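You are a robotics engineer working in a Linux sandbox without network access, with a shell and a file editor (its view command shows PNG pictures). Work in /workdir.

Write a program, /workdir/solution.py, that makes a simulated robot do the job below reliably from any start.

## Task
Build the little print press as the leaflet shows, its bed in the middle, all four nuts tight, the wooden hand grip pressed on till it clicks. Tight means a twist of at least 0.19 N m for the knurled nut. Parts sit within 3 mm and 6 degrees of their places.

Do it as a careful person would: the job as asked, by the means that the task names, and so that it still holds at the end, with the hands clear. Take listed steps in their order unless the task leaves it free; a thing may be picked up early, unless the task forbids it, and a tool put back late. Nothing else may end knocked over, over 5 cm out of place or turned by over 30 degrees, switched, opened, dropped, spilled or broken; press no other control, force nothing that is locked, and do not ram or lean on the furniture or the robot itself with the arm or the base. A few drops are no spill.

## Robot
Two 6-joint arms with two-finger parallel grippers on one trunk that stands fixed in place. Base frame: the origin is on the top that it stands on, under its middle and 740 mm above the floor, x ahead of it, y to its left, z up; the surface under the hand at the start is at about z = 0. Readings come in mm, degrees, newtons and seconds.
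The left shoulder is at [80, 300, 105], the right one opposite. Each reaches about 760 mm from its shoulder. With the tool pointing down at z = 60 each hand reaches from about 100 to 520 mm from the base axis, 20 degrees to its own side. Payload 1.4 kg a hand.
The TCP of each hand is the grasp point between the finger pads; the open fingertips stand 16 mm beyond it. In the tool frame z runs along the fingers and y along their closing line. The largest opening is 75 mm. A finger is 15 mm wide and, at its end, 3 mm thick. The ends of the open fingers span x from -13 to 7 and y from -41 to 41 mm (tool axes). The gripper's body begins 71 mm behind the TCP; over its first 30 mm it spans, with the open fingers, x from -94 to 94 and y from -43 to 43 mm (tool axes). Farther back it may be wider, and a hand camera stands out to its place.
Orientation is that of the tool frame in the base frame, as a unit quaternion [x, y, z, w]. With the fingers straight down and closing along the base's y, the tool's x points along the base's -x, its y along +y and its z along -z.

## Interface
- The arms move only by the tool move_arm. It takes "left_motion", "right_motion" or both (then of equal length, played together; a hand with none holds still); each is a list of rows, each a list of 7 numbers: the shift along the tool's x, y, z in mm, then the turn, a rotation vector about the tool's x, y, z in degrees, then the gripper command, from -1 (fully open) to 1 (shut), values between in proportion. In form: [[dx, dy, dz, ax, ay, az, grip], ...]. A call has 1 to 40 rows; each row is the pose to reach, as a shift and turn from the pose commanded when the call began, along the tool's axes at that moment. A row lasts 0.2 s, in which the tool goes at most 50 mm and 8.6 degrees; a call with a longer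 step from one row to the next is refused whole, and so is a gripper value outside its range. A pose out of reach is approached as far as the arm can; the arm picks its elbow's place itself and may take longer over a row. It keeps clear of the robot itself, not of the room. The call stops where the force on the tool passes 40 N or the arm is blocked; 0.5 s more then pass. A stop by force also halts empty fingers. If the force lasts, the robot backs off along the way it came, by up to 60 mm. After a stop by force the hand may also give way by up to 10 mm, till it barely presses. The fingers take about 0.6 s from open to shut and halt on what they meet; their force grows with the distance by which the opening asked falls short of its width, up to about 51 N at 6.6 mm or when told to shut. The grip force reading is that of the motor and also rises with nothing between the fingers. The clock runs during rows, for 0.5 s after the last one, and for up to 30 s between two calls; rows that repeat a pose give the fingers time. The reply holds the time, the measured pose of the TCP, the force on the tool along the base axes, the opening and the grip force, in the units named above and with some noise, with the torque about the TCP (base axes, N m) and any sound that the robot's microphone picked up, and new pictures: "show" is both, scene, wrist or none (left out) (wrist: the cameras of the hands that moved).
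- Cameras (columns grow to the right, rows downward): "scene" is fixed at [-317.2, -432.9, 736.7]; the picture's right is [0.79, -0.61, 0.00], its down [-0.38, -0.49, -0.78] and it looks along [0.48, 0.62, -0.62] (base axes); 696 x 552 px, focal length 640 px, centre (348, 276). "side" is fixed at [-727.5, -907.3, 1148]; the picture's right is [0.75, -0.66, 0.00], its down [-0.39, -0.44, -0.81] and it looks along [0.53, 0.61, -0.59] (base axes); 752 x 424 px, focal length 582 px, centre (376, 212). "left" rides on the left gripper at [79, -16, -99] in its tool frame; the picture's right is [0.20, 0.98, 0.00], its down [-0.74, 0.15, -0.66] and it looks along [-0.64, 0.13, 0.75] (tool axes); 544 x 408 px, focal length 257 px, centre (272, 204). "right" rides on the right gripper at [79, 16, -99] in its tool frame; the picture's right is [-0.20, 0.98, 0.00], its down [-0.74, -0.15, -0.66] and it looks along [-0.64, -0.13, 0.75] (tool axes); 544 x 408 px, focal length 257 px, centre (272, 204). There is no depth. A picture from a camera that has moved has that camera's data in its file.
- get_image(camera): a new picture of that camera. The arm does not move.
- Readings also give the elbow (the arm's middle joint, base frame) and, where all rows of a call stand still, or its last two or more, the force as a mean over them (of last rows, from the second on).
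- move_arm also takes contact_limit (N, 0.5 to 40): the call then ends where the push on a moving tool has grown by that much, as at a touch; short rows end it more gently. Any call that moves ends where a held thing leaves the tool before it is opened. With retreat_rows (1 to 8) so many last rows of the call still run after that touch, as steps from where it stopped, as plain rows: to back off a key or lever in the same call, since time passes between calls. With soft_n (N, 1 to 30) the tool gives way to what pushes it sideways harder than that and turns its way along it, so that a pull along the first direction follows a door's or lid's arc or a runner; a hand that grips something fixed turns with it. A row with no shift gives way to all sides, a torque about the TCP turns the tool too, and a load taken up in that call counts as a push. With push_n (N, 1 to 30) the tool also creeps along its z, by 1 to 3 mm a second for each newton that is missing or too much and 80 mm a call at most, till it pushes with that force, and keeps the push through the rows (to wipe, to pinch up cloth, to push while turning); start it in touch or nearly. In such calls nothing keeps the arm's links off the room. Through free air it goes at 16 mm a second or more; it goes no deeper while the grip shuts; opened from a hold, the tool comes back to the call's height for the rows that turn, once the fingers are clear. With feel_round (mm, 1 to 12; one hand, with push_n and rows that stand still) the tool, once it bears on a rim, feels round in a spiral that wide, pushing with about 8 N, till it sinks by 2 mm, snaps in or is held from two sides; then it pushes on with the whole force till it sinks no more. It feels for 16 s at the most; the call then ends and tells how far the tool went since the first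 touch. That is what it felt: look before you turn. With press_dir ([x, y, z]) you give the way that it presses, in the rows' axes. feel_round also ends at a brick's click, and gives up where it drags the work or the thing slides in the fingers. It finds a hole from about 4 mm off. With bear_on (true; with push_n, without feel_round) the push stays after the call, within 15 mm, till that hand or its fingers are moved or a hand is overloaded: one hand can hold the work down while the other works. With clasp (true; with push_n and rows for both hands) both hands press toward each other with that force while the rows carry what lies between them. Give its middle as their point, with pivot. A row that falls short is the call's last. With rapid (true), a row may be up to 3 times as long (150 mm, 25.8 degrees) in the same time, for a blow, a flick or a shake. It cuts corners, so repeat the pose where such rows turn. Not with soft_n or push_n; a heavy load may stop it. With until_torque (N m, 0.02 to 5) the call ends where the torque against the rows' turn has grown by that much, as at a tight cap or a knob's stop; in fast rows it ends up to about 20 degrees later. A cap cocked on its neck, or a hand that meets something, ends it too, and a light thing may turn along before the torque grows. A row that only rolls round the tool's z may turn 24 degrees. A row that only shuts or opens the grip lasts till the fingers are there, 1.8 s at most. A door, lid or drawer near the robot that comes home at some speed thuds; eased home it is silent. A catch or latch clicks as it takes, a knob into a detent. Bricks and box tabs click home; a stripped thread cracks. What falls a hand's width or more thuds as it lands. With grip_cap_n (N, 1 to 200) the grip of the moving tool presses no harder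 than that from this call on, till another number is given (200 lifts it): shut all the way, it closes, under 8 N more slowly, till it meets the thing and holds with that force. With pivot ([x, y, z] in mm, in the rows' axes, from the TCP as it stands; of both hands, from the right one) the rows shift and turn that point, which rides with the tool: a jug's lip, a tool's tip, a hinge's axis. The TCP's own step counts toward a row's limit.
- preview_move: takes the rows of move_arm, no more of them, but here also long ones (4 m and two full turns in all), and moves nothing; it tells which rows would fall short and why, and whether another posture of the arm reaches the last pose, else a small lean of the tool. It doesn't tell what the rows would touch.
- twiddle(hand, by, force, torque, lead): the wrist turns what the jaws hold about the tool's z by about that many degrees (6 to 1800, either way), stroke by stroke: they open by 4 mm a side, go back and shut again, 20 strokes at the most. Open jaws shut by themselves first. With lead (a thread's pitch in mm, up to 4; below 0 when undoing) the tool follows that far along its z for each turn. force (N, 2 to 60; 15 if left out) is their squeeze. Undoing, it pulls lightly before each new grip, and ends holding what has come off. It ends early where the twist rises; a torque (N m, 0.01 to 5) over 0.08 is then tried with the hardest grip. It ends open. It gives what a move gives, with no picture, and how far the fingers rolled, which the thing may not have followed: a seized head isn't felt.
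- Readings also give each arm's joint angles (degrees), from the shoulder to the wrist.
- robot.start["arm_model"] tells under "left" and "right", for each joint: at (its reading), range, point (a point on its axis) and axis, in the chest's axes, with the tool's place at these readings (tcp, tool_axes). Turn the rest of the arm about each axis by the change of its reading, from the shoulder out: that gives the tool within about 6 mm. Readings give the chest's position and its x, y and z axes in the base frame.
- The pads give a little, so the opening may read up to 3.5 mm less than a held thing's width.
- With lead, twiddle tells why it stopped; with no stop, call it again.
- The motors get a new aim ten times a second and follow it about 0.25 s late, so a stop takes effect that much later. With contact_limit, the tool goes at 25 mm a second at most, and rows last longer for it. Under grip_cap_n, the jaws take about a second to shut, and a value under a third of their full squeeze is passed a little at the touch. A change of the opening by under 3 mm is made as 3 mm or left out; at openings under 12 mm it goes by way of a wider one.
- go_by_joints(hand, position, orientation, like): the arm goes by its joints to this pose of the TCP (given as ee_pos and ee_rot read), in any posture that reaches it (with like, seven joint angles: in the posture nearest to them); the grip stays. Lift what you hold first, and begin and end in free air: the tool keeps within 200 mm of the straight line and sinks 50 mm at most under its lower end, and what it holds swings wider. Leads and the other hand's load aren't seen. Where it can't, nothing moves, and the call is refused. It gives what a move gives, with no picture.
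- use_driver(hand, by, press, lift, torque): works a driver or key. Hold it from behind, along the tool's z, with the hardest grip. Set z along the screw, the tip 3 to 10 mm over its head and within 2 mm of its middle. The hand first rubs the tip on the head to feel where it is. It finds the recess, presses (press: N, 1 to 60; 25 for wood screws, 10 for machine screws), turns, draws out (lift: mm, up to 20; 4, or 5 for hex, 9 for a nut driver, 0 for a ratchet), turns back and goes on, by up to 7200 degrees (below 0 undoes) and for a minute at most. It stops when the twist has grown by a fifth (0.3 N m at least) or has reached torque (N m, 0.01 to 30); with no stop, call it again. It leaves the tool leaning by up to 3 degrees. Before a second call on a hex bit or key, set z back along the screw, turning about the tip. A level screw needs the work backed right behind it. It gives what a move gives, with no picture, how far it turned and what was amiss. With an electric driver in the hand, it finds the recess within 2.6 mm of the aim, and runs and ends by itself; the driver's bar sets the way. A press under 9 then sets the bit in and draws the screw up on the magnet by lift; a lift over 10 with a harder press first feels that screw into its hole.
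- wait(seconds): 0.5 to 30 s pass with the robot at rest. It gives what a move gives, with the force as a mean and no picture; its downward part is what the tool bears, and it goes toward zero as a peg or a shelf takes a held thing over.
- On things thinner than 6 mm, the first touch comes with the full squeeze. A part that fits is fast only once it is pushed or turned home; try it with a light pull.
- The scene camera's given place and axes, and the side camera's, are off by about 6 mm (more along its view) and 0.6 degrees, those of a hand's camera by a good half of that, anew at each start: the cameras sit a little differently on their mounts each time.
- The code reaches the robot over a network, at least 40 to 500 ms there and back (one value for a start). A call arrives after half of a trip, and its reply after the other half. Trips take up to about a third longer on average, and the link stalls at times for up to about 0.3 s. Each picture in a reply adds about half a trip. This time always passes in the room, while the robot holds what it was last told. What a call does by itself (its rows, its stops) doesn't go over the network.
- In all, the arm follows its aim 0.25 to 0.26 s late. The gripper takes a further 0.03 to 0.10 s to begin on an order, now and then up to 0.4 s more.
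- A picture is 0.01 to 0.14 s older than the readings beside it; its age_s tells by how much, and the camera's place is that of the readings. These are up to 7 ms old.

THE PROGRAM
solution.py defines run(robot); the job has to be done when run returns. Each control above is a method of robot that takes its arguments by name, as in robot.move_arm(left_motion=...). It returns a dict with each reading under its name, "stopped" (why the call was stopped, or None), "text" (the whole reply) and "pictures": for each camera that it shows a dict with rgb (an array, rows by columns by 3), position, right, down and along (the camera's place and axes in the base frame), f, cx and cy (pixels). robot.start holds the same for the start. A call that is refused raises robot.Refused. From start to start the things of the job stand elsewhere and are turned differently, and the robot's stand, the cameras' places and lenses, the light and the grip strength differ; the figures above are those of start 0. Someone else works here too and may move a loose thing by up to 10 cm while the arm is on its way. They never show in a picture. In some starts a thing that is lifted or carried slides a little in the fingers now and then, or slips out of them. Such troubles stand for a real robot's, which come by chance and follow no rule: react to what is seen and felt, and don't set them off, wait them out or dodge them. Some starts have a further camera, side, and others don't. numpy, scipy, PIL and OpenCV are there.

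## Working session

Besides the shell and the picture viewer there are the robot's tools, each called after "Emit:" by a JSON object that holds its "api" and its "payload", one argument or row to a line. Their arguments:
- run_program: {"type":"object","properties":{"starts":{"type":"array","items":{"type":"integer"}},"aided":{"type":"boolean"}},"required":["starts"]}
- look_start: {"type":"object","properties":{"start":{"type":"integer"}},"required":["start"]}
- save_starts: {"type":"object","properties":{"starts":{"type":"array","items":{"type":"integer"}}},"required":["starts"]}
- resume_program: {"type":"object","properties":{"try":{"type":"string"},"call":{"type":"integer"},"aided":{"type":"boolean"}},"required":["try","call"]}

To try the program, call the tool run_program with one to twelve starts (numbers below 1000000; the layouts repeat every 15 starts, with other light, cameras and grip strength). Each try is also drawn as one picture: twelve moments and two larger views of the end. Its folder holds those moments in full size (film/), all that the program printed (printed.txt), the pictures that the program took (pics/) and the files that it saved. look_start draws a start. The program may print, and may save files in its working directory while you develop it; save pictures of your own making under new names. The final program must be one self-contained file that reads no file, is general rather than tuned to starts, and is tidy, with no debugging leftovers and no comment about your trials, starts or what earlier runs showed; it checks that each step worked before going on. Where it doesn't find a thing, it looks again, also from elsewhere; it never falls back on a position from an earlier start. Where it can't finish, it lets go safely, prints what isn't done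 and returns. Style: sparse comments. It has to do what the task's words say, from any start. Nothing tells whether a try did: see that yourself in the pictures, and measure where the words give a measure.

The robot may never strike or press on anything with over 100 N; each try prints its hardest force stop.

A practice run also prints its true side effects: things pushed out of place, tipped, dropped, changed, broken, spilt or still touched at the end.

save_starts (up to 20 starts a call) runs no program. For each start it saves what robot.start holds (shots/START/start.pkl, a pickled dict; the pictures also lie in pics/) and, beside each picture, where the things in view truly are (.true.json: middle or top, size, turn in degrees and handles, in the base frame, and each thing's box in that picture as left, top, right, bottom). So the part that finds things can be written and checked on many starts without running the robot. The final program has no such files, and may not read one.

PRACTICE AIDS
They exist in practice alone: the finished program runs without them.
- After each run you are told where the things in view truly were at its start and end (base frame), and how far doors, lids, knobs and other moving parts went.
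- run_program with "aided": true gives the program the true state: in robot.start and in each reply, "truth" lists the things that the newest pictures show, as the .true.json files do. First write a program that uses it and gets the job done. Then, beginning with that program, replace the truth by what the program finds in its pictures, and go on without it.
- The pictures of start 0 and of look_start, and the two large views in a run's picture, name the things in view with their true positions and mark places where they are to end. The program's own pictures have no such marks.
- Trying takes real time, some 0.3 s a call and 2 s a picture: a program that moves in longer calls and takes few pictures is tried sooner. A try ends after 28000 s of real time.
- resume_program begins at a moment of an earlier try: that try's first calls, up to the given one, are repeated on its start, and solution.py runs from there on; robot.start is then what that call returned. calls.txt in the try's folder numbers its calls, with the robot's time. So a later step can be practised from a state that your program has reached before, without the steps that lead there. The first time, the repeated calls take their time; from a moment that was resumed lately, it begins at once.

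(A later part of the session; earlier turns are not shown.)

```bash
cd /workdir; cat src/f_scene.py
```

```text
# ---------------------------------------------------------------- knowing where things are

class Thing:
    """A thing on the table (no parent), on the base or in a hand; local is its pose there."""

    def __init__(self, kind, local, parent=None):
        self.kind, self.local, self.parent = kind, local, parent
        self.sure, self.done, self.seat = True, False, None
        self.eye, self.nearest, self.evidence = None, np.inf, 0.0

    @property
    def at(self):
        return self.parent.at @ self.local if self.parent else self.local


def leaflet_pose(x, y, yaw):
    return flat(x, y, 0, yaw) @ turn(1, 30)


class Leaflet:
    """Finds the standing leaflet by letting every picture vote for its outline."""

    def __init__(self):
        places = itertools.product(range(390, 620, 10), range(-330, 331, 15), range(-24, 25, 4))
        self.poses = np.array([leaflet_pose(*place) for place in places], np.float32)
        self.votes = np.zeros(len(self.poses))
        rim = [((0, y, z), (0, 0, way)) for y in np.linspace(-190, 190, 9) for z, way in ((0, 1), (301, -1))]
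        rim += [((0, side * 210, z), (0, -side, 0)) for z in np.linspace(25, 270, 6) for side in (1, -1)]
        self.points = np.float32([[np.add(p, np.multiply(way, side * d)) for p, way in rim for d in (7, 16)] for side in (1, -1)])

    def vote(self, view, free):
        seen = np.float32(inv(view.camera)) @ self.poses
        paint = np.where(free, view.paint("paper"), np.nan).astype(np.float32)
        inside, outside = (cv2.remap(paint, np.float32(view.project(p @ seen[:, :3, :3].transpose(0, 2, 1) + seen[:, None, :3, 3])),
                                     None, cv2.INTER_NEAREST, borderValue=np.nan) for p in self.points)
        self.votes += np.nansum(inside - outside, 1)

    def obstacles(self):
        return [(LEAFLET, self.poses[self.votes.argmax()].astype(float))] if self.votes.max() > 12 else []


class Scene:
    """The things found so far, and one Kalman filter for the errors of both arms and the base's pose."""

    def __init__(self, robot):
        self.robot = robot
        self.state = np.zeros(2 * len(ARM_DOUBT) + 6)
        self.doubt = np.diag(np.r_[ARM_DOUBT, ARM_DOUBT, np.zeros(6)] ** 2)
        self.slots = {side: np.arange(len(ARM_DOUBT)) + i * len(ARM_DOUBT) for i, side in enumerate(("left", "right"))}
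        self.arms = [Arm(robot, side, self.state[slot[0]:slot[-1] + 1]) for side, slot in self.slots.items()]
        self.things, self.base, self.leaflet = [], None, Leaflet()
        self.trunk, self.stands = (trunk_shape([arm.foot for arm in self.arms]), np.eye(4)), {}
        self.fallen, self.hints = set(), []

    def other(self, arm):
        return self.arms[arm is self.arms[0]]

    def of(self, kind):
        return [thing for thing in self.things if thing.kind.family is kind]

    def missing(self):
        return [kind for kind in (BASE,) + PARTS if sum(t.sure and t.evidence > 0.8 for t in self.of(kind)) < kind.count]

    def right_edge(self):
        """Farther to the right there is another table, with things that are not of this job."""
        return self.base.at[1, 3] - 630 if self.base else -690

    def within_reach(self, points):
        reach = np.min([np.linalg.norm((points - arm.foot)[..., :2], axis=-1) for arm in self.arms], 0)
        return (reach > 55) & (reach < 640) & (points[..., 0] > -100) & (points[..., 1] > self.right_edge())

    def room(self, arm, skip=(), parked=False):
        other = self.other(arm)
        obstacles = [(thing.kind.shape, thing.at) for thing in self.things if thing not in skip and thing is not arm.load]
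        obstacles += [(kind.stand, at) for kind, at in self.stands.items()] + [self.trunk]
        obstacles += self.leaflet.obstacles() + other.body(park_joints(other) if parked else other.q)
        # Beyond the things the table may end at a wall.
        return Room(arm, obstacles, max([415] + [thing.at[1, 3] + 125 for thing in self.things if thing.parent is None]))

    def hide(self, view, arms):
        """Rule out the trunk and these arms in a picture."""
        for shape, at in [self.trunk] + [part for arm in arms for part in arm.body(arm.q)]:
            view.cover(view.free, shape.cages(), at, 2)

    def glance(self, picture):
        """Use a fixed camera's picture to find the leaflet, and for hints where to look."""
        view = View(picture)
        self.hide(view, self.arms)
        self.leaflet.vote(view, view.free > 0)
        self.search(None, view)

    def calibrate(self, arm):
        """Find the camera's true seat from the outline of the open fingers."""
        fingers, view = Thing(FINGERS, np.eye(4), arm), arm.picture()
        note_view(view, arm)  #D
        return self.measure(arm, view, fingers, spread(0.12, 0.1), least=0.62)

    def look(self, arm, mistrust=0.0):
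        view = arm.picture()
        keep = np.exp(-np.linalg.norm(arm.read_q - arm.last_seen) / 30 - 0.01)
        passing = self.slots[arm.side][PASSING]
        self.state[passing] *= keep
        self.doubt[passing] *= keep
        self.doubt[:, passing] *= keep
        self.doubt[passing, passing] += (1 - keep ** 2 + mistrust ** 2) * ARM_DOUBT[PASSING] ** 2
        arm.last_seen = arm.read_q
        view.camera = arm.at @ arm.mount
        arm.mask(view)
        self.hide(view, [self.other(arm)])
        note_view(view, arm)  #D
        return view

    def slopes(self, arm, view, thing, at):
        """How the filter's state moves a thing in the picture, in the thing's own axes."""
        slopes, slot = np.zeros((6, len(self.state))), self.slots[arm.side]
        from_camera = -adjoint(inv(at) @ view.camera)
        slopes[:, slot[16:]] = from_camera
        if thing is None or thing.parent is not arm:
            tool_slopes = jacobian(frames(arm.foot, arm.q)) @ arm.error_terms(arm.read_q)
            slopes[:, slot[:16]] = from_camera @ adjoint(inv(arm.mount)) @ tool_slopes
        if thing and self.base and self.base in (thing, thing.parent):
            slopes[:, -6:] = adjoint(inv(at) @ self.base.at)
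        return slopes

    def occluders(self, view, thing, at):
        """What may hide a thing that is at this pose; what rests on it goes along with it."""
        back = inv(view.camera)
        near = [(t.kind.shape, at @ t.local if thing and t.parent is thing else t.at) for t in self.things if t is not thing and t.sure]
        near += [(kind.stand, place) for kind, place in self.stands.items() if kind is WHEEL]
        return [(shape, back @ place) for shape, place in near if np.linalg.norm((place - at)[:3, 3]) < 230]

    def learn(self, arm, view, thing, fit, own):
        """Share out what a fit tells between the filter and the thing, whose own doubt is given."""
        ray, size = inv(fit.seen)[:3, 3], thing.kind.size
        far = np.linalg.norm(ray)
        slopes = self.slopes(arm, view, thing, thing.at)
        noise = np.linalg.inv(fit.info + np.linalg.inv(spread(300, 300))) + spread(far / 1300, far / size / 8)
        scale = 0.25 * far / view.f / size + 0.008 * thing.kind.rolls + fit.shape.rough / size / max(fit.share, 0.25) / 2
        noise[:3, :3] += np.outer(ray, ray) * scale ** 2
        surprise = log6(inv(thing.at) @ view.camera @ fit.seen)
        weights = np.linalg.inv(slopes @ self.doubt @ slopes.T + own + noise)
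        strain = surprise @ weights @ surprise
        note("   learn", thing.kind.name, "d", surprise[:3], np.degrees(surprise[3:]), "strain %.1f" % strain)  #D
        if strain > 60:
            return False
        gain = self.doubt @ slopes.T @ weights
        self.state += gain @ surprise
        self.doubt -= gain @ slopes @ self.doubt
        self.doubt = (self.doubt + self.doubt.T) / 2
        thing.local = thing.local @ exp6(own @ weights @ surprise)
        if self.base:
            self.base.local = self.base.local @ exp6(self.state[-6:])
            self.state[-6:] = 0
        view.camera = arm.at @ arm.mount
        return True

    def floor(self, at):
        """The height of what a thing would lie on there."""
        below = [(kind.stand, place) for kind, place in self.stands.items()] + [(BASE.shape, t.at) for t in self.of(BASE) if t.sure]
        tops = [shape.centres[0, 2] + shape.halves[0, 2] for shape, place in below
                if np.all(np.abs((inv(place) @ at)[:2, 3] - shape.centres[0, :2]) < shape.halves[0, :2])]
        return max(tops, default=0.0)

    def places(self, kind, at, eye):
        """Poses on the line of sight from eye at which a thing would be borne, each with how unlikely it is."""
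        def on(level):
            return shift(*(at[:3, 3] - eye) * (level - at[2, 3]) / (at[2, 3] - eye[2])) @ at

        lying = on(kind.rise if kind is BASE else self.floor(at) + kind.rise)
        if kind.home not in self.stands:
            return [(on(z), 0.0) for z in kind.perches] + [(lying, 0.07 * bool(kind.perches))]
        perched = on(kind.perches[-1])
        x, y = (inv(self.stands[kind.home]) @ perched)[:2, 3]
        off = np.hypot(x / 2, np.abs(np.subtract(kind.slots, y)).min())
        if off > 25 or abs(perched[2, 3] - lying[2, 3]) < 1:
            return [(lying, 0.0)]
        return [(perched, 0.1 * ramp(off, 5, 14)), (lying, 0.08 * ramp(-off, -12, -4))]

    def measure(self, arm, view, thing, *doubts, least=0.55):
        """Fit a thing where it is expected, within ever wider doubts. Tells whether it was there."""
        kind, loose = thing.kind, thing.parent is None and thing is not self.base
        places, fits = [(thing.at, 0.0)], []
        if loose:
            places = self.places(kind, thing.at, thing.at[:3, 3] + UP if thing.eye is None else thing.eye)
            if kind in (BRASS, WHEEL):
                places += [(at @ turn(2, 180), odds + 0.03) for at, odds in places[:1]]
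        for tier, own in enumerate(doubts):
            for at, odds in places:
                slopes = self.slopes(arm, view, thing, at)
                doubt = slopes @ self.doubt @ slopes.T + own + spread(0.4, 0.4)
                found = locate(view, kind.shape, inv(view.camera) @ at, doubt, self.occluders(view, thing, at), odds + 0.06 * tier)
                fits += [(fit, own) for fit in found]
            fit, own = max(fits, key=lambda option: option[0].merit(0.3 if loose else 0.05))
            if fit.quality > 0.78 and fit.strain() < 25:
                break
        note_fit("measure", kind, fit)  #D
        if fit.quality < least or (loose and fit.colour < 0.15):
            return False
        if thing is self.base:
            self.doubt[-6:, -6:] += own
            own = np.zeros((6, 6))
        before, thing.local = thing.local, view.camera @ fit.guess if loose else thing.local
        if not self.learn(arm, view, thing, fit, own):
            thing.local = before
            return False
        if thing.parent is None:
            self.sighted(view, thing, fit)
        return True

    def sighted(self, view, thing, fit):
        kind, thing.eye = thing.kind, view.camera[:3, 3]
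        thing.evidence += fit.quality * min(1, fit.share + 0.2)
        if kind.stand and abs(thing.at[2, 3] - kind.perches[0]) < 3 and apart(self.stands.get(kind, thing.at), thing.at)[0] < 45:
            self.stands[kind] = flat(*thing.at[:2, 3], 0, heading(thing.at))
            if kind is BRASS and not self.of(STEEL):
                # The steel roller is hard to tell from the wood that it mirrors: check the next cradle for it.
                self.things.append(Thing(STEEL, thing.at @ shift(y=STEEL.slots[0])))
                self.things[-1].sure = False

    def forget(self, thing):
        self.things.remove(thing)
        if thing.evidence <= 1:
            self.stands.pop(thing.kind, None)
        else:
            self.hints += [(thing.kind.family, carry(shift(*thing.at[:2, 3]) @ turn(2, a), (70, 0, 8))) for a in range(0, 360, 60)]

    def share(self, view, thing):
        """How much of a thing's outline should show in a picture."""
        seen = inv(view.camera) @ thing.at
        near = 0 < seen[2, 3] and np.linalg.norm(seen[:3, 3]) < 250 + 2 * thing.kind.size
        return near and Outline(view, thing.kind.shape, seen, self.occluders(view, thing, thing.at)).share

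    def in_view(self, view, thing):
        if self.base not in (thing, thing.parent or thing):
            return self.share(view, thing) > 0.72
        return self.share(view, thing) > (0.22 if thing is self.base and not thing.sure else 0.5)

    def scan(self, arm, view, things):
        """Check these loose things if the picture shows them, then search it for what is missing."""
        for thing in sorted(things, key=lambda t: -t.kind.size):
            if (thing.parent is None or not thing.sure) and self.in_view(view, thing):
                own = spread(3, 3) if thing.parent else lying_doubt(thing.kind, 3, 3)
                missed, thing.sure = not thing.sure, self.measure(arm, view, thing, own)
                if not thing.sure and (missed or 0 < thing.evidence < 0.8) and thing is not self.base:
                    self.forget(thing)
        self.search(arm, view)

    def search(self, arm, view):
        """Look for missing things on each patch of their paint that nothing explains yet."""
        for colours in ALIKE:
            missing = self.missing()
            kinds = [kind for family in (BASE,) + PARTS for kind in [family] + family.tumbles * (family in self.fallen)
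                     if kind.shape.colour in colours and (family in missing or len(colours) > 1)]
            if any(kind.family in missing for kind in kinds):
                for pixels in self.patches(view, colours):
                    self.identify(arm, view, pixels, kinds)

    def patches(self, view, colours):
        mask = np.uint8(np.max([view.paint(colour) for colour in colours], 0) > 0.45) * view.free
        for shape, at in [(t.kind.shape, t.at) for t in self.things if t.sure] + self.leaflet.obstacles():
            view.cover(mask, shape.cages(), at)
        mask = cv2.morphologyEx(mask, cv2.MORPH_OPEN, np.ones((2, 2)))
        count, labels, stats, _ = cv2.connectedComponentsWithStats(cv2.morphologyEx(mask, cv2.MORPH_CLOSE, np.ones((3, 3))))
        areas = stats[1:, cv2.CC_STAT_AREA]
        return [np.argwhere(labels == i + 1)[:, ::-1] for i in np.argsort(-areas)[:14] if areas[i] > 30]

    def identify(self, arm, view, pixels, kinds):
        """Let these kinds compete for a patch; where none wins or it is too far off, keep it as a hint."""
        spot, options = view.on_level(pixels.mean(0), 12), []
        far = np.linalg.norm(spot - view.camera[:3, 3])
        for kind in kinds:
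            level = min(self.places(kind, shift(*spot), view.camera[:3, 3]), key=lambda place: place[1])[0][2, 3]
            area = cv2.contourArea(cv2.convexHull(np.float32(view.project(carry(inv(view.camera) @ flat(*spot[:2], level, 45), kind.core)))))
            if not (self.within_reach(spot) and 0.22 * area < len(pixels) < (8 if kind is GUIDE else 3) * area):
                continue
            self.hints.append((kind.family, spot))
            if arm and far < 290 + 2 * kind.size:
                options += [(score, kind, at) for score, at in proposals(view, kind, pixels, level)]
        options.sort(key=lambda option: -option[0])
        fits = [(self.fit_anew(arm, view, kind, at), kind) for score, kind, at in options[:5] if score > max(0.2, 0.6 * options[0][0])]
        fits = [(fit, kind) for fit, kind in fits if fit.colour > 0.25 and fit.share > (0.6 if kind is not BASE else 0.33 if self.base else 0.45)]
        if fits:
            fit, kind = max(fits, key=lambda option: option[0].merit() + 0.2 * option[0].covers(pixels) - 0.02 * (option[1].count == 0))
            if fit.quality > 0.64 + max(0, 0.8 - fit.share) * (kind is not BASE) and kind.family in self.missing():
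                self.adopt(arm, view, kind, fit)

    def fit_anew(self, arm, view, kind, at):
        slopes, ray = self.slopes(arm, view, None, at), (inv(at) @ view.camera)[:3, 3]
        doubt, errors = spread(1.5 + kind.size / 35, (1, 1, 5)), slopes @ self.doubt @ slopes.T
        doubt[3:, 3:] += errors[3:, 3:]
        doubt[:3, :3] += np.outer(ray, ray) * ((errors[2, 2] + 16 * bool(kind.perches)) / ray[2] ** 2 + 0.01 ** 2)
        others = self.occluders(view, self.base if kind is BASE else None, at)
        fit = max(locate(view, kind.shape, inv(view.camera) @ at, doubt, others, rounds=1), key=Fit.merit)
        note_fit("anew", kind, fit)  #D
        return fit

    def adopt(self, arm, view, kind, fit):
        """Take a new find for a thing that had gone astray, or else for one not seen before."""
        seen = view.camera @ fit.seen
        at, _ = min(self.places(kind, seen, view.camera[:3, 3]), key=lambda place: apart(place[0], seen)[0] + 100 * place[1])
        thing = Thing(kind, flat(*at[:3, 3], heading(at)))
        clash = [t for t in self.things if t.kind.shape.distance(carry(inv(t.at) @ thing.at, kind.core)).min() < -4]
        if any(t.sure and not (kind is BASE and t.parent) for t in clash):
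            return
        own, old = lying_doubt(kind, 30, 20) + spread((0, 0, 4 * (kind is GUIDE)), 0), self.base
        if kind is BASE:
            self.base = thing
            self.doubt[-6:], self.doubt[:, -6:] = 0, 0
            self.doubt[-6:, -6:], own = own, np.zeros((6, 6))
        if not self.learn(arm, view, thing, fit, own):
            self.base = old
        elif kind is BASE and old:
            self.base, old.sure = old, True
            old.local = min((thing.local @ m for m, _ in BASE.turns), key=lambda m: apart(m, old.local)[1])
            self.doubt[-6:], self.doubt[:, -6:] = 0, 0
            self.doubt[-6:, -6:] = lying_doubt(BASE, 3, 2)
            self.sighted(view, old, fit)
        else:
            for ghost in clash:
                if not ghost.sure and ghost is not self.base:
                    self.forget(ghost)
            kin = self.of(kind.family)
            if len(kin) == kind.family.count:
                self.forget(min((t for t in kin if not t.sure or t.evidence <= 0.8), key=lambda t: (t.sure, apart(t.at, thing.at)[0])))
            self.things.append(thing)
            self.sighted(view, thing, fit)
            thing.nearest = np.linalg.norm(fit.seen[:3, 3])
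            note("found", kind.name, thing.at[:3, 3], heading(thing.at), "tumbled" * (kind.count == 0))  #D


def lying_doubt(kind, mm, degrees):
    return spread((mm, mm, 0.7 if kind.perches else 0.2), (0.2, 0.2, degrees))


def held_doubt(thing, mm):
    """A held thing can slide and turn between the pads, but hardly out of their plane."""
    pads = adjoint(inv(thing.local) @ shift(z=8))
    return pads @ spread((mm, 0.25, mm), (0.5, 1.3 * mm, 0.5)) @ pads.T


def park_joints(arm):
    return np.array([8.0 * arm.sign, -25, 12, 78, 0, 0])
```

```bash
cd /workdir; cat src/g_plan.py
```

```text
# ---------------------------------------------------------------- choosing grips and views

STANDOFF, LIFT, PLAY, CLAMP = 70.0, 36.0, 7.0, 58.0
HAND_CORNERS = np.array([(85, 0, -107, 24), (-90, 0, -63, 1)])


def way_in(kind, seat):
    """The direction (base axes) from which a part comes to its seat, and from how far."""
    if kind is WHEEL:
        return seat[:3, 0], kind.entry + 22
    return UP, POST_TOP + 17 - seat[2, 3] - kind.shape.bounds()[0][2]


class Reach:
    """The ways in which an arm can hold a part at one place; moves are the steps to and from it."""

    def __init__(self, arm, kind, at, room, moves, opening, grips, turns, margin):
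        self.arm, self.kind, self.at, self.room, self.moves, self.opening = arm, kind, at, room, moves, opening
        self.turns, self.margin, self.hands = turns, 0.3 if grips else margin, [hand_balls(arm.sign, opening)] * len(moves)
        self.grips = grips or [grip for _, grip in kind.grips]
        tools = at @ np.array([m for m, _ in turns]) @ np.array(self.grips)[:, None]
        aloft = (tools[..., 2, :] @ np.c_[HAND_CORNERS[:, :3], np.ones(len(HAND_CORNERS))].T > HAND_CORNERS[:, 3]).all(2)
        spare = np.zeros(aloft.shape)
        spare[aloft] = np.min([arm.leeway(before @ tools[aloft] @ after) for before, after in moves], 0)
        self.costs = np.where(spare > 2.3 * self.margin, np.maximum(0, 12 - spare) / 5 + [cost for _, cost in turns], np.inf)
        for tool in arm.failed:
            self.costs += 4 * np.exp(-(((tools - tool) / (0.4, 0.4, 0.4, 20)) ** 2).sum((2, 3)))
        self.bounds, self.checked = self.costs.min(1), {}

    def cost(self, g, t):
        if (g, t) not in self.checked:
            least, tool = np.inf if np.isfinite(self.costs[g, t]) else -np.inf, self.at @ self.turns[t][0] @ self.grips[g]
            for (before, after), hand in zip(self.moves, self.hands):
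                if least > self.margin:
                    least = min(least, self.room.clearance(joints(self.arm.foot, before @ tool @ after), hand))
            self.checked[g, t] = self.costs[g, t] + max(0, 6 - least) / 2.5 if least > self.margin else np.inf
        return self.checked[g, t]

    def possible(self):
        return any(np.isfinite(self.best(g)[0]) for g in np.flatnonzero(np.isfinite(self.bounds)))

    def best(self, g):
        """The cost of grip g here, and the part's turn that goes with it."""
        best = np.inf, None
        for t in np.argsort(self.costs[g]):
            if self.costs[g, t] < best[0] and self.cost(g, t) < best[0]:
                best = self.cost(g, t), self.turns[t][0]
        self.bounds[g] = best[0]
        return best


def on_table(arm, kind, at, room, grips=None, pinch=0, turns=None, opening=None):
    """In a pinch the hand stands off less; it may lean, so that the part tilts as it is gripped (1), or come less open (2)."""
    same, turns, standoff = np.eye(4), turns or kind.turns, 48 if pinch else STANDOFF
    if pinch and not kind.rolls:
        neck, leans = shift(z=kind.shape.bounds()[1][2] - 8), (0, 10, -10, 18, -18, 25, -25) if pinch == 1 else (0, 8, -8)
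        turns = [(m @ neck @ turn(0, lean) @ inv(neck), cost + abs(lean) / 5) for m, cost in turns for lean in leans]
    moves = [(same, shift(z=-d)) for d in (0, 18, 38, standoff)] + [(shift(z=d), same) for d in (LIFT / 2, LIFT)]
    opening = opening or min(OPEN, kind.width + 2 * (PLAY, PLAY + 2, PLAY / 2)[pinch])
    reach = Reach(arm, kind, at, room, moves, opening, grips, turns, 0.6 if pinch else 1.3)
    reach.pinch, reach.standoff, reach.seat, reach.rest = pinch, standoff, None, kind
    reach.hands[3] = hand_balls(arm.sign, OPEN)
    return reach


def on_press(arm, kind, base, seat, room, grips=None, pinch=0):
    way, rise = way_in(kind, seat)
    moves = [(shift(*(base.at[:3, :3] @ way * d)), np.eye(4)) for d in np.linspace(0, rise, int(rise / 22) + 2)]
    reach = Reach(arm, kind, base.at @ seat, room, moves, kind.width + 7, grips, kind.turns, 0.6 if pinch else 1.3)
    reach.seat = seat
    return reach


Move = collections.namedtuple("Move", "cost grip source take goal put")


def best_move(pairs, limit=np.inf):
    """The cheapest way from a source to a goal, among these pairs of reaches."""
    best = None
    options = [(kind_cost + a.bounds[g] + b.bounds[g], i, g) for i, (a, b) in enumerate(pairs)
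               for g, (kind_cost, _) in enumerate(a.kind.grips)]
    for bound, i, g in sorted(options):
        if bound >= limit:
            break
        (source, goal), (cost, grip) = pairs[i], pairs[i][0].kind.grips[g]
        for reach in sorted((goal, source), key=lambda reach: len(reach.turns)):
            if cost + source.bounds[g] + goal.bounds[g] < limit:
                reach.best(g)
        if cost + source.bounds[g] + goal.bounds[g] < limit:
            limit = cost + source.bounds[g] + goal.bounds[g]
            best = Move(limit, grip, source, source.best(g)[1], goal, goal.best(g)[1])
    return best


def free_places(scene, thing, kind):
    """Poses on bare table for a thing that is to lie as this kind, those near the middle first."""
    room = scene.room(scene.arms[0], [thing], parked=True)
    middle = np.array([260, np.clip((scene.base.at[1, 3] + thing.at[1, 3]) / 4, -120, 120)])
    spots = sorted(itertools.product(range(100, 460, 30), range(-420, 421, 30)), key=lambda p: np.linalg.norm(p - middle))
    for x, y in spots:
        for yaw in (0,) if kind.period <= 20 else RNG.permutation(np.arange(0, 360, 30))[:5]:
            at = flat(x, y, kind.rise, yaw)
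            if room.gap_to(placed(at, kind.hull[::3])) > 18 and room.gap_to(np.array([(x, y, 10, 20.0)])) > 10:
                yield at


def seat_goals(scene, things, seats, pinch):
    rooms = {arm: scene.room(arm, things, parked=True) for arm in scene.arms}
    return {arm: [on_press(arm, things[0].kind, scene.base, seat, rooms[arm], pinch=pinch) for seat in seats] for arm in rooms}


def turn_goals(scene, thing, kind, count=16):
    """Places to put a fallen part down at, turned in the hand so that it lies nearer to the right way up."""
    rooms, goals = {arm: scene.room(arm, [thing], parked=True) for arm in scene.arms}, {arm: [] for arm in scene.arms}
    rest = next(other for other in [kind.family] + kind.family.tumbles if other.flips == kind.flips - 1)
    ways, onward = kind.ways_down(rest), turn_goals(scene, thing, rest, 4) if rest.flips else None
    for at in itertools.islice(free_places(scene, thing, rest), 0, 3 * count, 3):
        there = [on_table(arm, rest, at, rooms[arm]) for arm in rooms] if onward else []
        move = best_move([(reach, goal) for reach in there for goal in onward[reach.arm]], 8)
        extra = 0 if onward is None else move.cost if move else 8
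        for arm in rooms:
            goals[arm].append(on_table(arm, kind, at, rooms[arm], turns=[(m, cost + extra) for m, cost in ways]))
            goals[arm][-1].rest = rest
    return goals


def plan(scene, things, goals, pinch):
    """The next move for one of these things: to a goal if possible, else to a place that leads on to one."""
    kind = things[0].kind
    rooms = {(arm, thing): scene.room(arm, [thing], parked=True) for arm in scene.arms for thing in things}
    sources = {key: on_table(key[0], kind, key[1].at, room, pinch=pinch) for key, room in rooms.items()}
    for (arm, thing), source in sources.items():
        source.thing = thing
    best = best_move([(source, goal) for source in sources.values() for goal in goals[source.arm]])
    if best and kind.flips:
        return best
    limit = best.cost - 3 if best else np.inf
    givers = {key for key, source in sources.items() if source.possible()}
    takers = {arm: [goal for goal in goals[arm] if goal.possible()] for arm in scene.arms}
    for thing in things:
        arms = [arm for arm in scene.arms if (arm, thing) in givers]
        for count, at in enumerate(free_places(scene, thing, kind) if arms and any(takers.values()) else ()):
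            if limit < 1.5 or count > (30 if best else 120):
                break
            there = [on_table(arm, kind, at, rooms[arm, thing]) for arm in scene.arms if arm in arms or takers[arm]]
            onward = best_move([(reach, goal) for reach in there for goal in takers[reach.arm]], limit)
            first = onward and best_move([(sources[r.arm, thing], r) for r in there if r.arm in arms], limit - onward.cost)
            if first:
                best, limit = first, first.cost + onward.cost - 0.3
    return best


def axle_sides(scene):
    """The seats of the brass roller that leave its long axle where the hand grip can best be put on."""
    costs, real = [], scene.things
    for brass, wheel in zip(BRASS.seats, WHEEL.seats):
        scene.things = [thing for thing in real if thing.kind.family not in (BRASS, YOKE, NUT, WHEEL)]
        for kind, seat in [(BRASS, brass)] + [(kind, seat) for kind in (YOKE, NUT) for seat in kind.seats]:
            scene.things.append(Thing(kind, seat, scene.base))
        reaches = [on_press(arm, WHEEL, scene.base, wheel, scene.room(arm, parked=True), pinch=1) for arm in scene.arms]
        cost = min(reach.best(g)[0] + WHEEL.grips[g][0] for reach in reaches for g in range(len(WHEEL.grips)))
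        scene.things.append(Thing(WHEEL, wheel, scene.base))
        costs.append(min(cost, 50) + min([option[0] for option in clamps(scene, wheel)] + [50]))
    scene.things = real
    note("axle sides", costs)  #D
    return [seat for seat, cost in zip(BRASS.seats, costs) if cost < min(costs) + 2]


def longest_stroke(scene, nut):
    """An arm and its tool poses, from the nut's centre, for the longest clockwise turn of a nut on its post."""
    options, centre = [], shift(*nut.at[:3, 3])
    for arm in scene.arms:
        room, hand = scene.room(arm, [nut], parked=True), hand_balls(arm.sign, NUT.width + 14)
        bearing = np.degrees(np.arctan2(*(centre[:3, 3] - arm.foot)[1::-1]))
        for cost, grip in NUT.grips:
            tools = np.array([turn(2, bearing + yaw) @ grip for yaw in range(110, -111, -10)])
            spare = np.minimum(*(arm.leeway(centre @ shift(z=z) @ tools) for z in (-8, 10)))
            good = [s > 4 and room.clearance(joints(arm.foot, centre @ shift(z=-5) @ tool), hand) > 1.5 for s, tool in zip(spare, tools)]
            runs, count = ndimage.label(good)
            for run in range(1, count + 1):
                steps = np.flatnonzero(runs == run)
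                extra = max(0, len(steps) - 17) // 2
                steps = steps[extra:len(steps) - extra]
                options.append((len(steps) - 1.5 * cost + (apart(arm.at, centre)[0] < 100), arm, tools[steps]))
    _, arm, tools = max(options, key=lambda option: option[0], default=(0, None, ()))
    if len(tools) < 3:
        raise Trouble("no way to turn the nut")
    return arm, tools


def clamps(scene, seat):
    """Arms and tool poses, from the wheel's seat, that have the yoke and the wheel between the fingers."""
    options, frame = [], scene.base.at @ seat
    for arm in scene.arms:
        room, hand = scene.room(arm, parked=True), hand_balls(arm.sign, CLAMP)
        for side, pitch, lean, depth in itertools.product((1, -1), range(-15, 61, 15), (0, 8, 16), (6, 10, 14, 17)):
            attitude = turn(1, lean) @ pointing(90 * side, pitch)
            tip = carry(pointing(90 * side, pitch), (-1, 0, -depth)) + (13, 0, 0)
            tool = shift(*(tip - carry(attitude, (1, 20 * np.sign(attitude[0, 1]), 16)))) @ attitude
            path = [frame @ tool @ shift(z=-d) for d in (0, 15, 40)]
            if arm.leeway(np.array(path)).min() > 4:
                spare = min(room.clearance(q, hand) for q in joints(arm.foot, np.array(path)))
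                if spare > 1:
                    options.append((depth / 4 + lean / 8 + max(0, 3 - spare) + abs(pitch - 10) / 40, arm, tool))
    return sorted(options, key=lambda option: option[0])


class Survey:
    """Chooses postures that show the parts of the table that have not been seen lately."""

    def __init__(self, scene):
        self.scene = scene
        cells = np.array([(x, y, 8.0) for x in range(-90, 700, 25) for y in range(-900, 901, 25) if np.hypot(x - 60, abs(y) - 300) < 640])
        self.cells = cells[scene.trunk[0].distance(cells) > 12]
        self.wanted, self.postures, self.clear = np.ones(len(self.cells)), {}, {}
        for arm in scene.arms:
            qs = RNG.uniform((-105, -45, -25, 40, -60, -108), (105, 25, 65, 82, 60, 108), (3500, 6))
            tools = np.array([frames(arm.foot, q)[-1] for q in qs])
            keep = (tools[:, 2, 3] > 150) & (tools[:, 2, 3] < 280) & (tools[:, 2, 2] < -0.65) & (arm.leeway(tools) > 5)
            self.postures[arm] = qs[keep], tools[keep] @ arm.mount
            view = View(scene.robot.start["pictures"][arm.side])
            view.camera = arm.at @ arm.mount
            arm.mask(view)
            self.clear[arm] = view, cv2.erode(view.free, np.ones((55, 55)), borderValue=0)

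    def shown(self, arm, cameras):
        """For each camera pose, which cells lie near enough, well clear of the fingers and not behind the robot."""
        view, clear = self.clear[arm]
        eyes = np.float32(cameras[:, None, :3, 3])
        points = (np.float32(self.cells) - eyes) @ np.float32(cameras[:, :3, :3])
        return (lookup(clear, view.project(points), cv2.INTER_NEAREST) > 0) & ((points ** 2).sum(2) < 325 ** 2)

    def next_view(self):
        scene = self.scene

        def around(point, radius):
            return np.exp(-(np.linalg.norm(self.cells - point, axis=1) / radius) ** 2)

        missing = scene.missing()
        weights = around(np.median([t.at[:3, 3] for t in scene.things if t.sure] or [(280, 0, 0)], 0), 430)
        weights += 15 * np.max([around(spot, 35) for kind, spot in scene.hints if kind in missing] + [0 * weights], 0)
        for thing in scene.things:
            if not thing.sure or thing.evidence <= 0.8:
                weights += 15 * around(thing.at[:3, 3], 35) + 2 * around(thing.at[:3, 3], 110) * (not thing.sure)
        weights *= scene.within_reach(self.cells)
        for shape, at in scene.leaflet.obstacles():
            weights *= shape.distance(carry(inv(at), self.cells)) > 0
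        options = []
        for arm in scene.arms:
            qs, cameras = self.postures[arm]
            scores = self.shown(arm, cameras) @ (weights * self.wanted) * RNG.uniform(0.9, 1, len(qs))
            scores *= (cameras[:, 1, 3] > scene.right_edge() + 150) / (1 + np.abs(qs - arm.q).max(1) / 400)
            options += [(scores[i], arm, qs[i]) for i in np.argsort(-scores)[:150]]
        rooms = {arm: scene.room(arm, parked=True) for arm in scene.arms}
        for _, arm, q in sorted(options, key=lambda option: -option[0]):
            if rooms[arm].clearance(q, arm.hand(OPEN)) > 18:
                return arm, q
        return None

    def mark(self, arm, view):
        shown = self.shown(arm, view.camera[None])[0]
        clear = view.shows(carry(inv(view.camera), self.cells))
        self.wanted[shown] *= np.where(clear[shown], 0.12, 0.4)

    def start_over(self):
        self.wanted[:], self.scene.hints = 1, []
```

```bash
cd /workdir; sed -n 1,300p src/h_job.py
```

```text
# ---------------------------------------------------------------- the job

class Job:
    def __init__(self, robot):
        self.robot, self.scene = robot, Scene(robot)
        self.survey = Survey(self.scene)
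        self.seats = {kind: list(kind.seats) for kind in PARTS}

    # -- getting about

    def travel(self, arm, goal):
        """Take the arm to these joint angles on a clear way, with the other arm parked."""
        self.park(self.scene.other(arm))
        self.drive(arm, goal)

    def park(self, arm):
        if np.abs(arm.q - park_joints(arm)).max() > 8:
            self.drive(arm, park_joints(arm))

    def drive(self, arm, goal):
        for _ in range(3):
            room, hand = self.scene.room(arm), arm.hand(max(arm.gap, arm.opening))
            stops = next(filter(arm.may, itertools.islice(room.routes(arm.q, goal, hand), 12)), None)
            arrived = stops is not None and arm.follow(stops)
            note("no way", arm.side, stops is None, arm.q, goal) if not arrived else None  #D
            arm.check_hold()
            if arrived:
                return
            self.edge_out(arm, room, hand)
        raise Trouble("no clear way for the arm")

    def edge_out(self, arm, room, hand):
        """Make a short move to where there is more room, upward if that will do."""
        steps = joints(arm.foot, np.array([shift(*RNG.normal((0, 0, 6), 11)) @ arm.at @ exp6(np.r_[0, 0, 0, RNG.normal(0, 0.05, 3)])
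                                           for _ in range(80)]))
        steps = [q for q in steps if leeway(arm.foot, q - room.offset) > 1.5 and np.abs(q - arm.q).max() < 20]
        steps.sort(key=lambda q: -sum(room.clearance(p, hand) for p in ((arm.q + q) / 2, q)) - frames(arm.foot, q)[-1][2, 3] / 2)
        for q in steps[:8]:
            if arm.may([arm.q, q]):
                arm.follow([arm.q, q])
                return

    # -- looking

    def start(self):
        scene = self.scene
        for name, picture in self.robot.start["pictures"].items():
            if name not in ("left", "right"):
                scene.glance(picture)
        for arm in scene.arms:
            calibrated = scene.calibrate(arm)
            arm.follow([arm.q, park_joints(arm)])
            if not calibrated:
                scene.calibrate(arm)
        self.overlook()
        self.explore(lambda: not scene.missing(), 20)

    def overlook(self):
        self.scene.glance(self.robot.get_image(camera="scene")["pictures"]["scene"])

    def explore(self, enough, limit):
        scene = self.scene
        for _ in range(limit):
            choice = None if enough() else self.survey.next_view()
            if choice is None:
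                break
            arm, q = choice
            arm.opening = OPEN
            try:
                self.travel(arm, q)
            except Trouble as trouble:
                print(f"Trouble: {trouble}.")
            view = scene.look(arm)
            scene.leaflet.vote(view, view.free > 0)
            scene.scan(arm, view, scene.things)
            self.survey.mark(arm, view)

    def find_base(self, arm, view):
        """Measure the base; where little of it shows, the blocks on its posts stand in."""
        scene, found = self.scene, False
        if scene.share(view, scene.base) < 0.12:
            for block in scene.of(TALL) + scene.of(YOKE):
                if block.done and scene.share(view, block) > 0.25:
                    found |= scene.measure(arm, view, block, spread(0.4, 0.4), least=0.65)
        doubts = [lying_doubt(BASE, 0.3, 0.15)] + [lying_doubt(BASE, 8, 4)] * (not found)
        if not (scene.measure(arm, view, scene.base, *doubts, least=0.45) or found):
            scene.base.sure = False
            scene.search(arm, view)
            self.survey.start_over()
            raise Trouble("the base is not where it was")

    def follow(self, arm, view, kind, *slides):
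        """Measure the bed or the brass roller, which have play on the press."""
        thing = self.scene.of(kind)[0]
        found = self.scene.measure(arm, view, thing, *(spread((mm, 0.5, 0.3), (0.2, 0.2, 0.4)) for mm in slides), least=0.6)
        thing.local = flat(*thing.local[:2, 3], thing.seat[2, 3], heading(thing.local))
        return found

    def sight(self, arm, base=True):
        """Measure the held thing, and the base with it."""
        scene, thing = self.scene, arm.load
        view = scene.look(arm)
        arm.check_hold()
        if base:
            self.find_base(arm, view)
            if thing.kind in BEARERS:
                self.follow(arm, view, BEARERS[thing.kind], 0.7)
        if not scene.measure(arm, view, thing, *(held_doubt(thing, mm) for mm in (1, 4, 12)), least=0.5):
            thing.sure = False
            raise Trouble(f"the {thing.kind.name} cannot be made out in the hand")

    def target(self, kind, seat):
        """A seat as it truly is: it goes with the part that bears it."""
        if kind not in BEARERS:
            return seat
        bearer = self.scene.of(BEARERS[kind])[0]
        return bearer.local @ inv(bearer.seat) @ seat

    def offset(self, thing, seat):
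        """How far a part's ends are from their places at most, as last seen."""
        ends = [(side * thing.kind.span, 0, 0) for side in (1, -1)]
        return np.abs(carry(inv(self.scene.base.at @ self.target(thing.kind, seat)) @ thing.at, ends) - ends).max(0)

    def tilt(self, thing):
        return np.degrees(np.arccos(min(1, (inv(self.scene.base.at) @ thing.at)[2, 2])))

    # -- picking up and putting down

    def pick(self, move):
        """Take the thing as planned. Tells False where it has to be planned anew."""
        scene, source = self.scene, move.source
        arm, thing, kind, planned = source.arm, source.thing, source.kind, source.at @ move.take
        arm.opening = OPEN
        self.travel(arm, joints(arm.foot, planned @ move.grip @ shift(z=-source.standoff)))
        view = scene.look(arm)
        if kind.family in scene.fallen and thing.nearest > 230 and not thing.parent:
            # From afar, the ways in which it may lie are hard to tell apart.
            thing.sure, thing.nearest = False, 0
            scene.search(arm, view)
            if thing not in scene.things:
                scene.things[-1].nearest = 0
                return False
        thing.sure = scene.measure(arm, view, thing, spread(2, 2) if thing.parent else lying_doubt(kind, 4, 4))
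        scene.scan(arm, view, [t for t in scene.things if t is not thing and apart(t.at, planned)[0] < 110 + t.kind.size / 2])
        if not thing.sure or apart(thing.at, planned)[0] > 15:
            self.survey.start_over()
            return False
        reach = on_table(arm, kind, thing.at, scene.room(arm, [thing]), [move.grip], source.pinch)
        turns = [apart(thing.at @ m, planned)[1] for m, _ in reach.turns]
        if min(turns) > 15 or not np.isfinite(reach.cost(0, np.argmin(turns))):
            return False
        take = reach.turns[np.argmin(turns)][0]
        self.grasp(reach, thing, take @ move.grip)
        at = thing.at @ take
        lift = LIFT if thing.parent is None else POST_TOP + 17 + kind.rise - at[2, 3]
        held = inv(arm.at) @ at
        thing.local, thing.parent, arm.load = shift(held[0, 3], 0, held[2, 3]) @ pose(move.grip[:3, :3].T), arm, thing
        arm.line(shift(z=lift) @ arm.at, 8)
        arm.check_hold()
        return True

    def grasp(self, reach, thing, grip):
        """From the standoff, close the fingers on a part; grip is the tool's pose in its axes."""
        arm, kind, opening, tool = reach.arm, reach.kind, reach.opening, thing.at @ grip
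        small = kind.size < 78 and thing.parent is None
        back, near = tool @ shift(z=-reach.standoff), shift(z=-22 if small else -30)
        arm.fingers(opening)
        if not arm.may([arm.q] + [joints(arm.foot, tool @ step) for step in (near, np.eye(4))]):
            raise Trouble(f"the arm's own body is in the way to the {kind.name}")
        arm.line(tool @ near)
        # A small part shows its distance only from close by, but then better than the arm's readings do.
        if small and self.scene.measure(arm, self.scene.look(arm, mistrust=3), thing, lying_doubt(kind, 10, 3)):
            if np.any(np.greater(apart(tool, thing.at @ grip), (30, 12))):
                arm.line(arm.at @ shift(z=-30))
                raise Trouble(f"the {kind.name} is not where it was")
            tool = thing.at @ grip
            back = tool @ shift(z=-reach.standoff)
        arm.settle(tool @ near, 1.5, tool[:3, 2], tries=2)
        if not arm.line(tool, 8, contact_limit=8):
            short = -(inv(tool) @ arm.at)[2, 3]
            if short > 7:
                arm.line(back)
                raise Trouble(f"the fingers met something on the way to the {kind.name}")
            tool = tool @ shift(z=-short - 1.5)
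        arm.settle(tool, 0.8, tool[:3, 0], tries=2)
        arm.fingers(0)
        note("GRIP", kind.name, "gap", arm.gap, "off", log6(inv(tool) @ arm.at)[:3])  #D
        if not arm.holds(kind):
            arm.fingers(opening)
            arm.line(back)
            raise Trouble(f"the fingers missed the {kind.name}")

    def let_go(self, arm, parent, local):
        thing, arm.load = arm.load, None
        thing.parent, thing.local = parent, local
        arm.fingers(min(OPEN, thing.kind.width + 7))

    def put_down(self, goal, put):
        arm, thing, at = goal.arm, goal.arm.load, goal.at @ put
        self.travel(arm, joints(arm.foot, shift(z=LIFT) @ at @ inv(thing.local)))
        if thing.sure:
            planned = thing.local
            self.sight(arm, base=False)
            reach = on_table(arm, thing.kind, goal.at, self.scene.room(arm), [inv(thing.local)], turns=[(put, 0)])
            reach.margin = -2
            if np.hypot(*apart(planned, thing.local)) > 3 and not np.isfinite(reach.cost(0, 0)):
                raise Slip(f"the {thing.kind.name} has slid in the fingers")
            arm.line(shift(z=8) @ at @ inv(thing.local))
            arm.settle(shift(z=8) @ at @ inv(thing.local), 2, tries=1)
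        aloft = carry(at, thing.kind.hull[:, :3])[:, 2].min() > 8
        arm.line(shift(z=0 if aloft else -4) @ at @ inv(thing.local), 2, contact_limit=4, free=False)
        thing.sure &= arm.holds(thing.kind)
        self.let_go(arm, None, shift(*(thing.at - at)[:2, 3]) @ goal.at)
        arm.fingers(min(OPEN, thing.kind.width + 2 * PLAY))
        arm.line(arm.at @ shift(z=-STANDOFF))
        thing.kind, thing.eye, thing.nearest = goal.rest, None, 0 if goal.rest is thing.kind else np.inf

    def lay_down(self, arm):
        """Put the held thing on the table, wherever this grip allows."""
        thing, room = arm.load, self.scene.room(arm, parked=True)
        ways = thing.kind.ways_down(thing.kind)
        for count, at in enumerate(itertools.islice(free_places(self.scene, thing, thing.kind), 900)):
            goal = on_table(arm, thing.kind, at, room, [inv(thing.local)], turns=ways)
            cost, put = goal.best(0)
            if cost < 1 + count / 25:
                return self.put_down(goal, put)
        raise Trouble(f"no place to put the {thing.kind.name} down")

    def empty(self, arm):
        """After trouble: lay down what the hand still holds, or note that it fell."""
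        thing = arm.load
        for _ in range(3):
            if arm.load and arm.gap > 3:
                thing.sure &= arm.holds(thing.kind)
                try:
                    self.lay_down(arm)
                except Trouble as trouble:
                    print(f"Trouble: {trouble}.")
        if arm.load:
            if arm.gap > 3:
                arm.line(shift(z=-thing.at[2, 3]) @ arm.at, 4, contact_limit=5, free=False)
            self.let_go(arm, None, flat(*thing.at[:2, 3], thing.kind.rise, heading(thing.at)))
            thing.sure, thing.eye = False, None
            arm.line(arm.at @ shift(z=-25))
        if not thing.sure:
            self.scene.fallen.add(thing.kind.family)
            self.survey.start_over()
            self.overlook()

    def carry_out(self, move):
        """Make a planned move. Where a grip or a way of putting fails, it is chosen less readily from then on."""
        source, goal = move.source, move.goal
        tool = source.at @ move.take @ move.grip
        try:
            if self.pick(move):
                tool = goal.at @ move.put @ move.grip
                if goal.seat is None:
                    self.put_down(goal, move.put)
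                else:
                    self.deliver(goal.arm, goal.seat, move.put)
        except Trouble as trouble:
            if not isinstance(trouble, Slip):
                source.arm.failed.append(tool)
            raise

    # -- fitting

    def insert(self, arm, seat):
        """Bring the held part onto its guides and along them, till it is nearly on its seat."""
        base, thing, kind = self.scene.base, arm.load, arm.load.kind
        way, rise = way_in(kind, seat)
        goal, slack = STOPS.get(kind, (0.0, np.clip(kind.entry / 2.5, 2.5, 8)))

        def tool(distance, nudge=np.eye(4)):
            return base.at @ shift(*(way * distance)) @ self.target(kind, seat) @ nudge @ inv(thing.local)

        def distance():
            return (inv(base.at) @ thing.at - self.target(kind, seat))[:3, 3] @ way

        def fits():
            reach = on_press(arm, kind, base, seat, self.scene.room(arm), [inv(thing.local)])
            reach.margin = -2
            return np.isfinite(reach.cost(0, 0))

        self.travel(arm, joints(arm.foot, tool(rise)))
        self.sight(arm)
        if rise > kind.entry + 25:
            arm.settle(tool(rise), 2, tries=2)
        # One camera judges least well along its line of sight: later tries go mostly that way.
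        for attempt, u in enumerate((0, 0, 1, -1, 2, -2, 0, 1.4, -1.4, 3, -3, 0.7, -0.7)):
            if not fits():
                raise Trouble(f"the {kind.name} has slid in the fingers")
            v, yaw = RNG.uniform(-1, 1, 2) * min(1.5, 0.2 * attempt)
            nudge = shift(0, v, u) if kind is WHEEL else flat(u, v, 0, yaw)
            arm.line(tool(kind.entry + 5), 8)
            self.sight(arm)
            ends = carry(thing.local, [(side * kind.span, 0, 0) for side in (1, -1)])
            miss = arm.settle(tool(kind.entry + 2.5, nudge), 0.65, base.at[:3, :3] @ way, ends)
```

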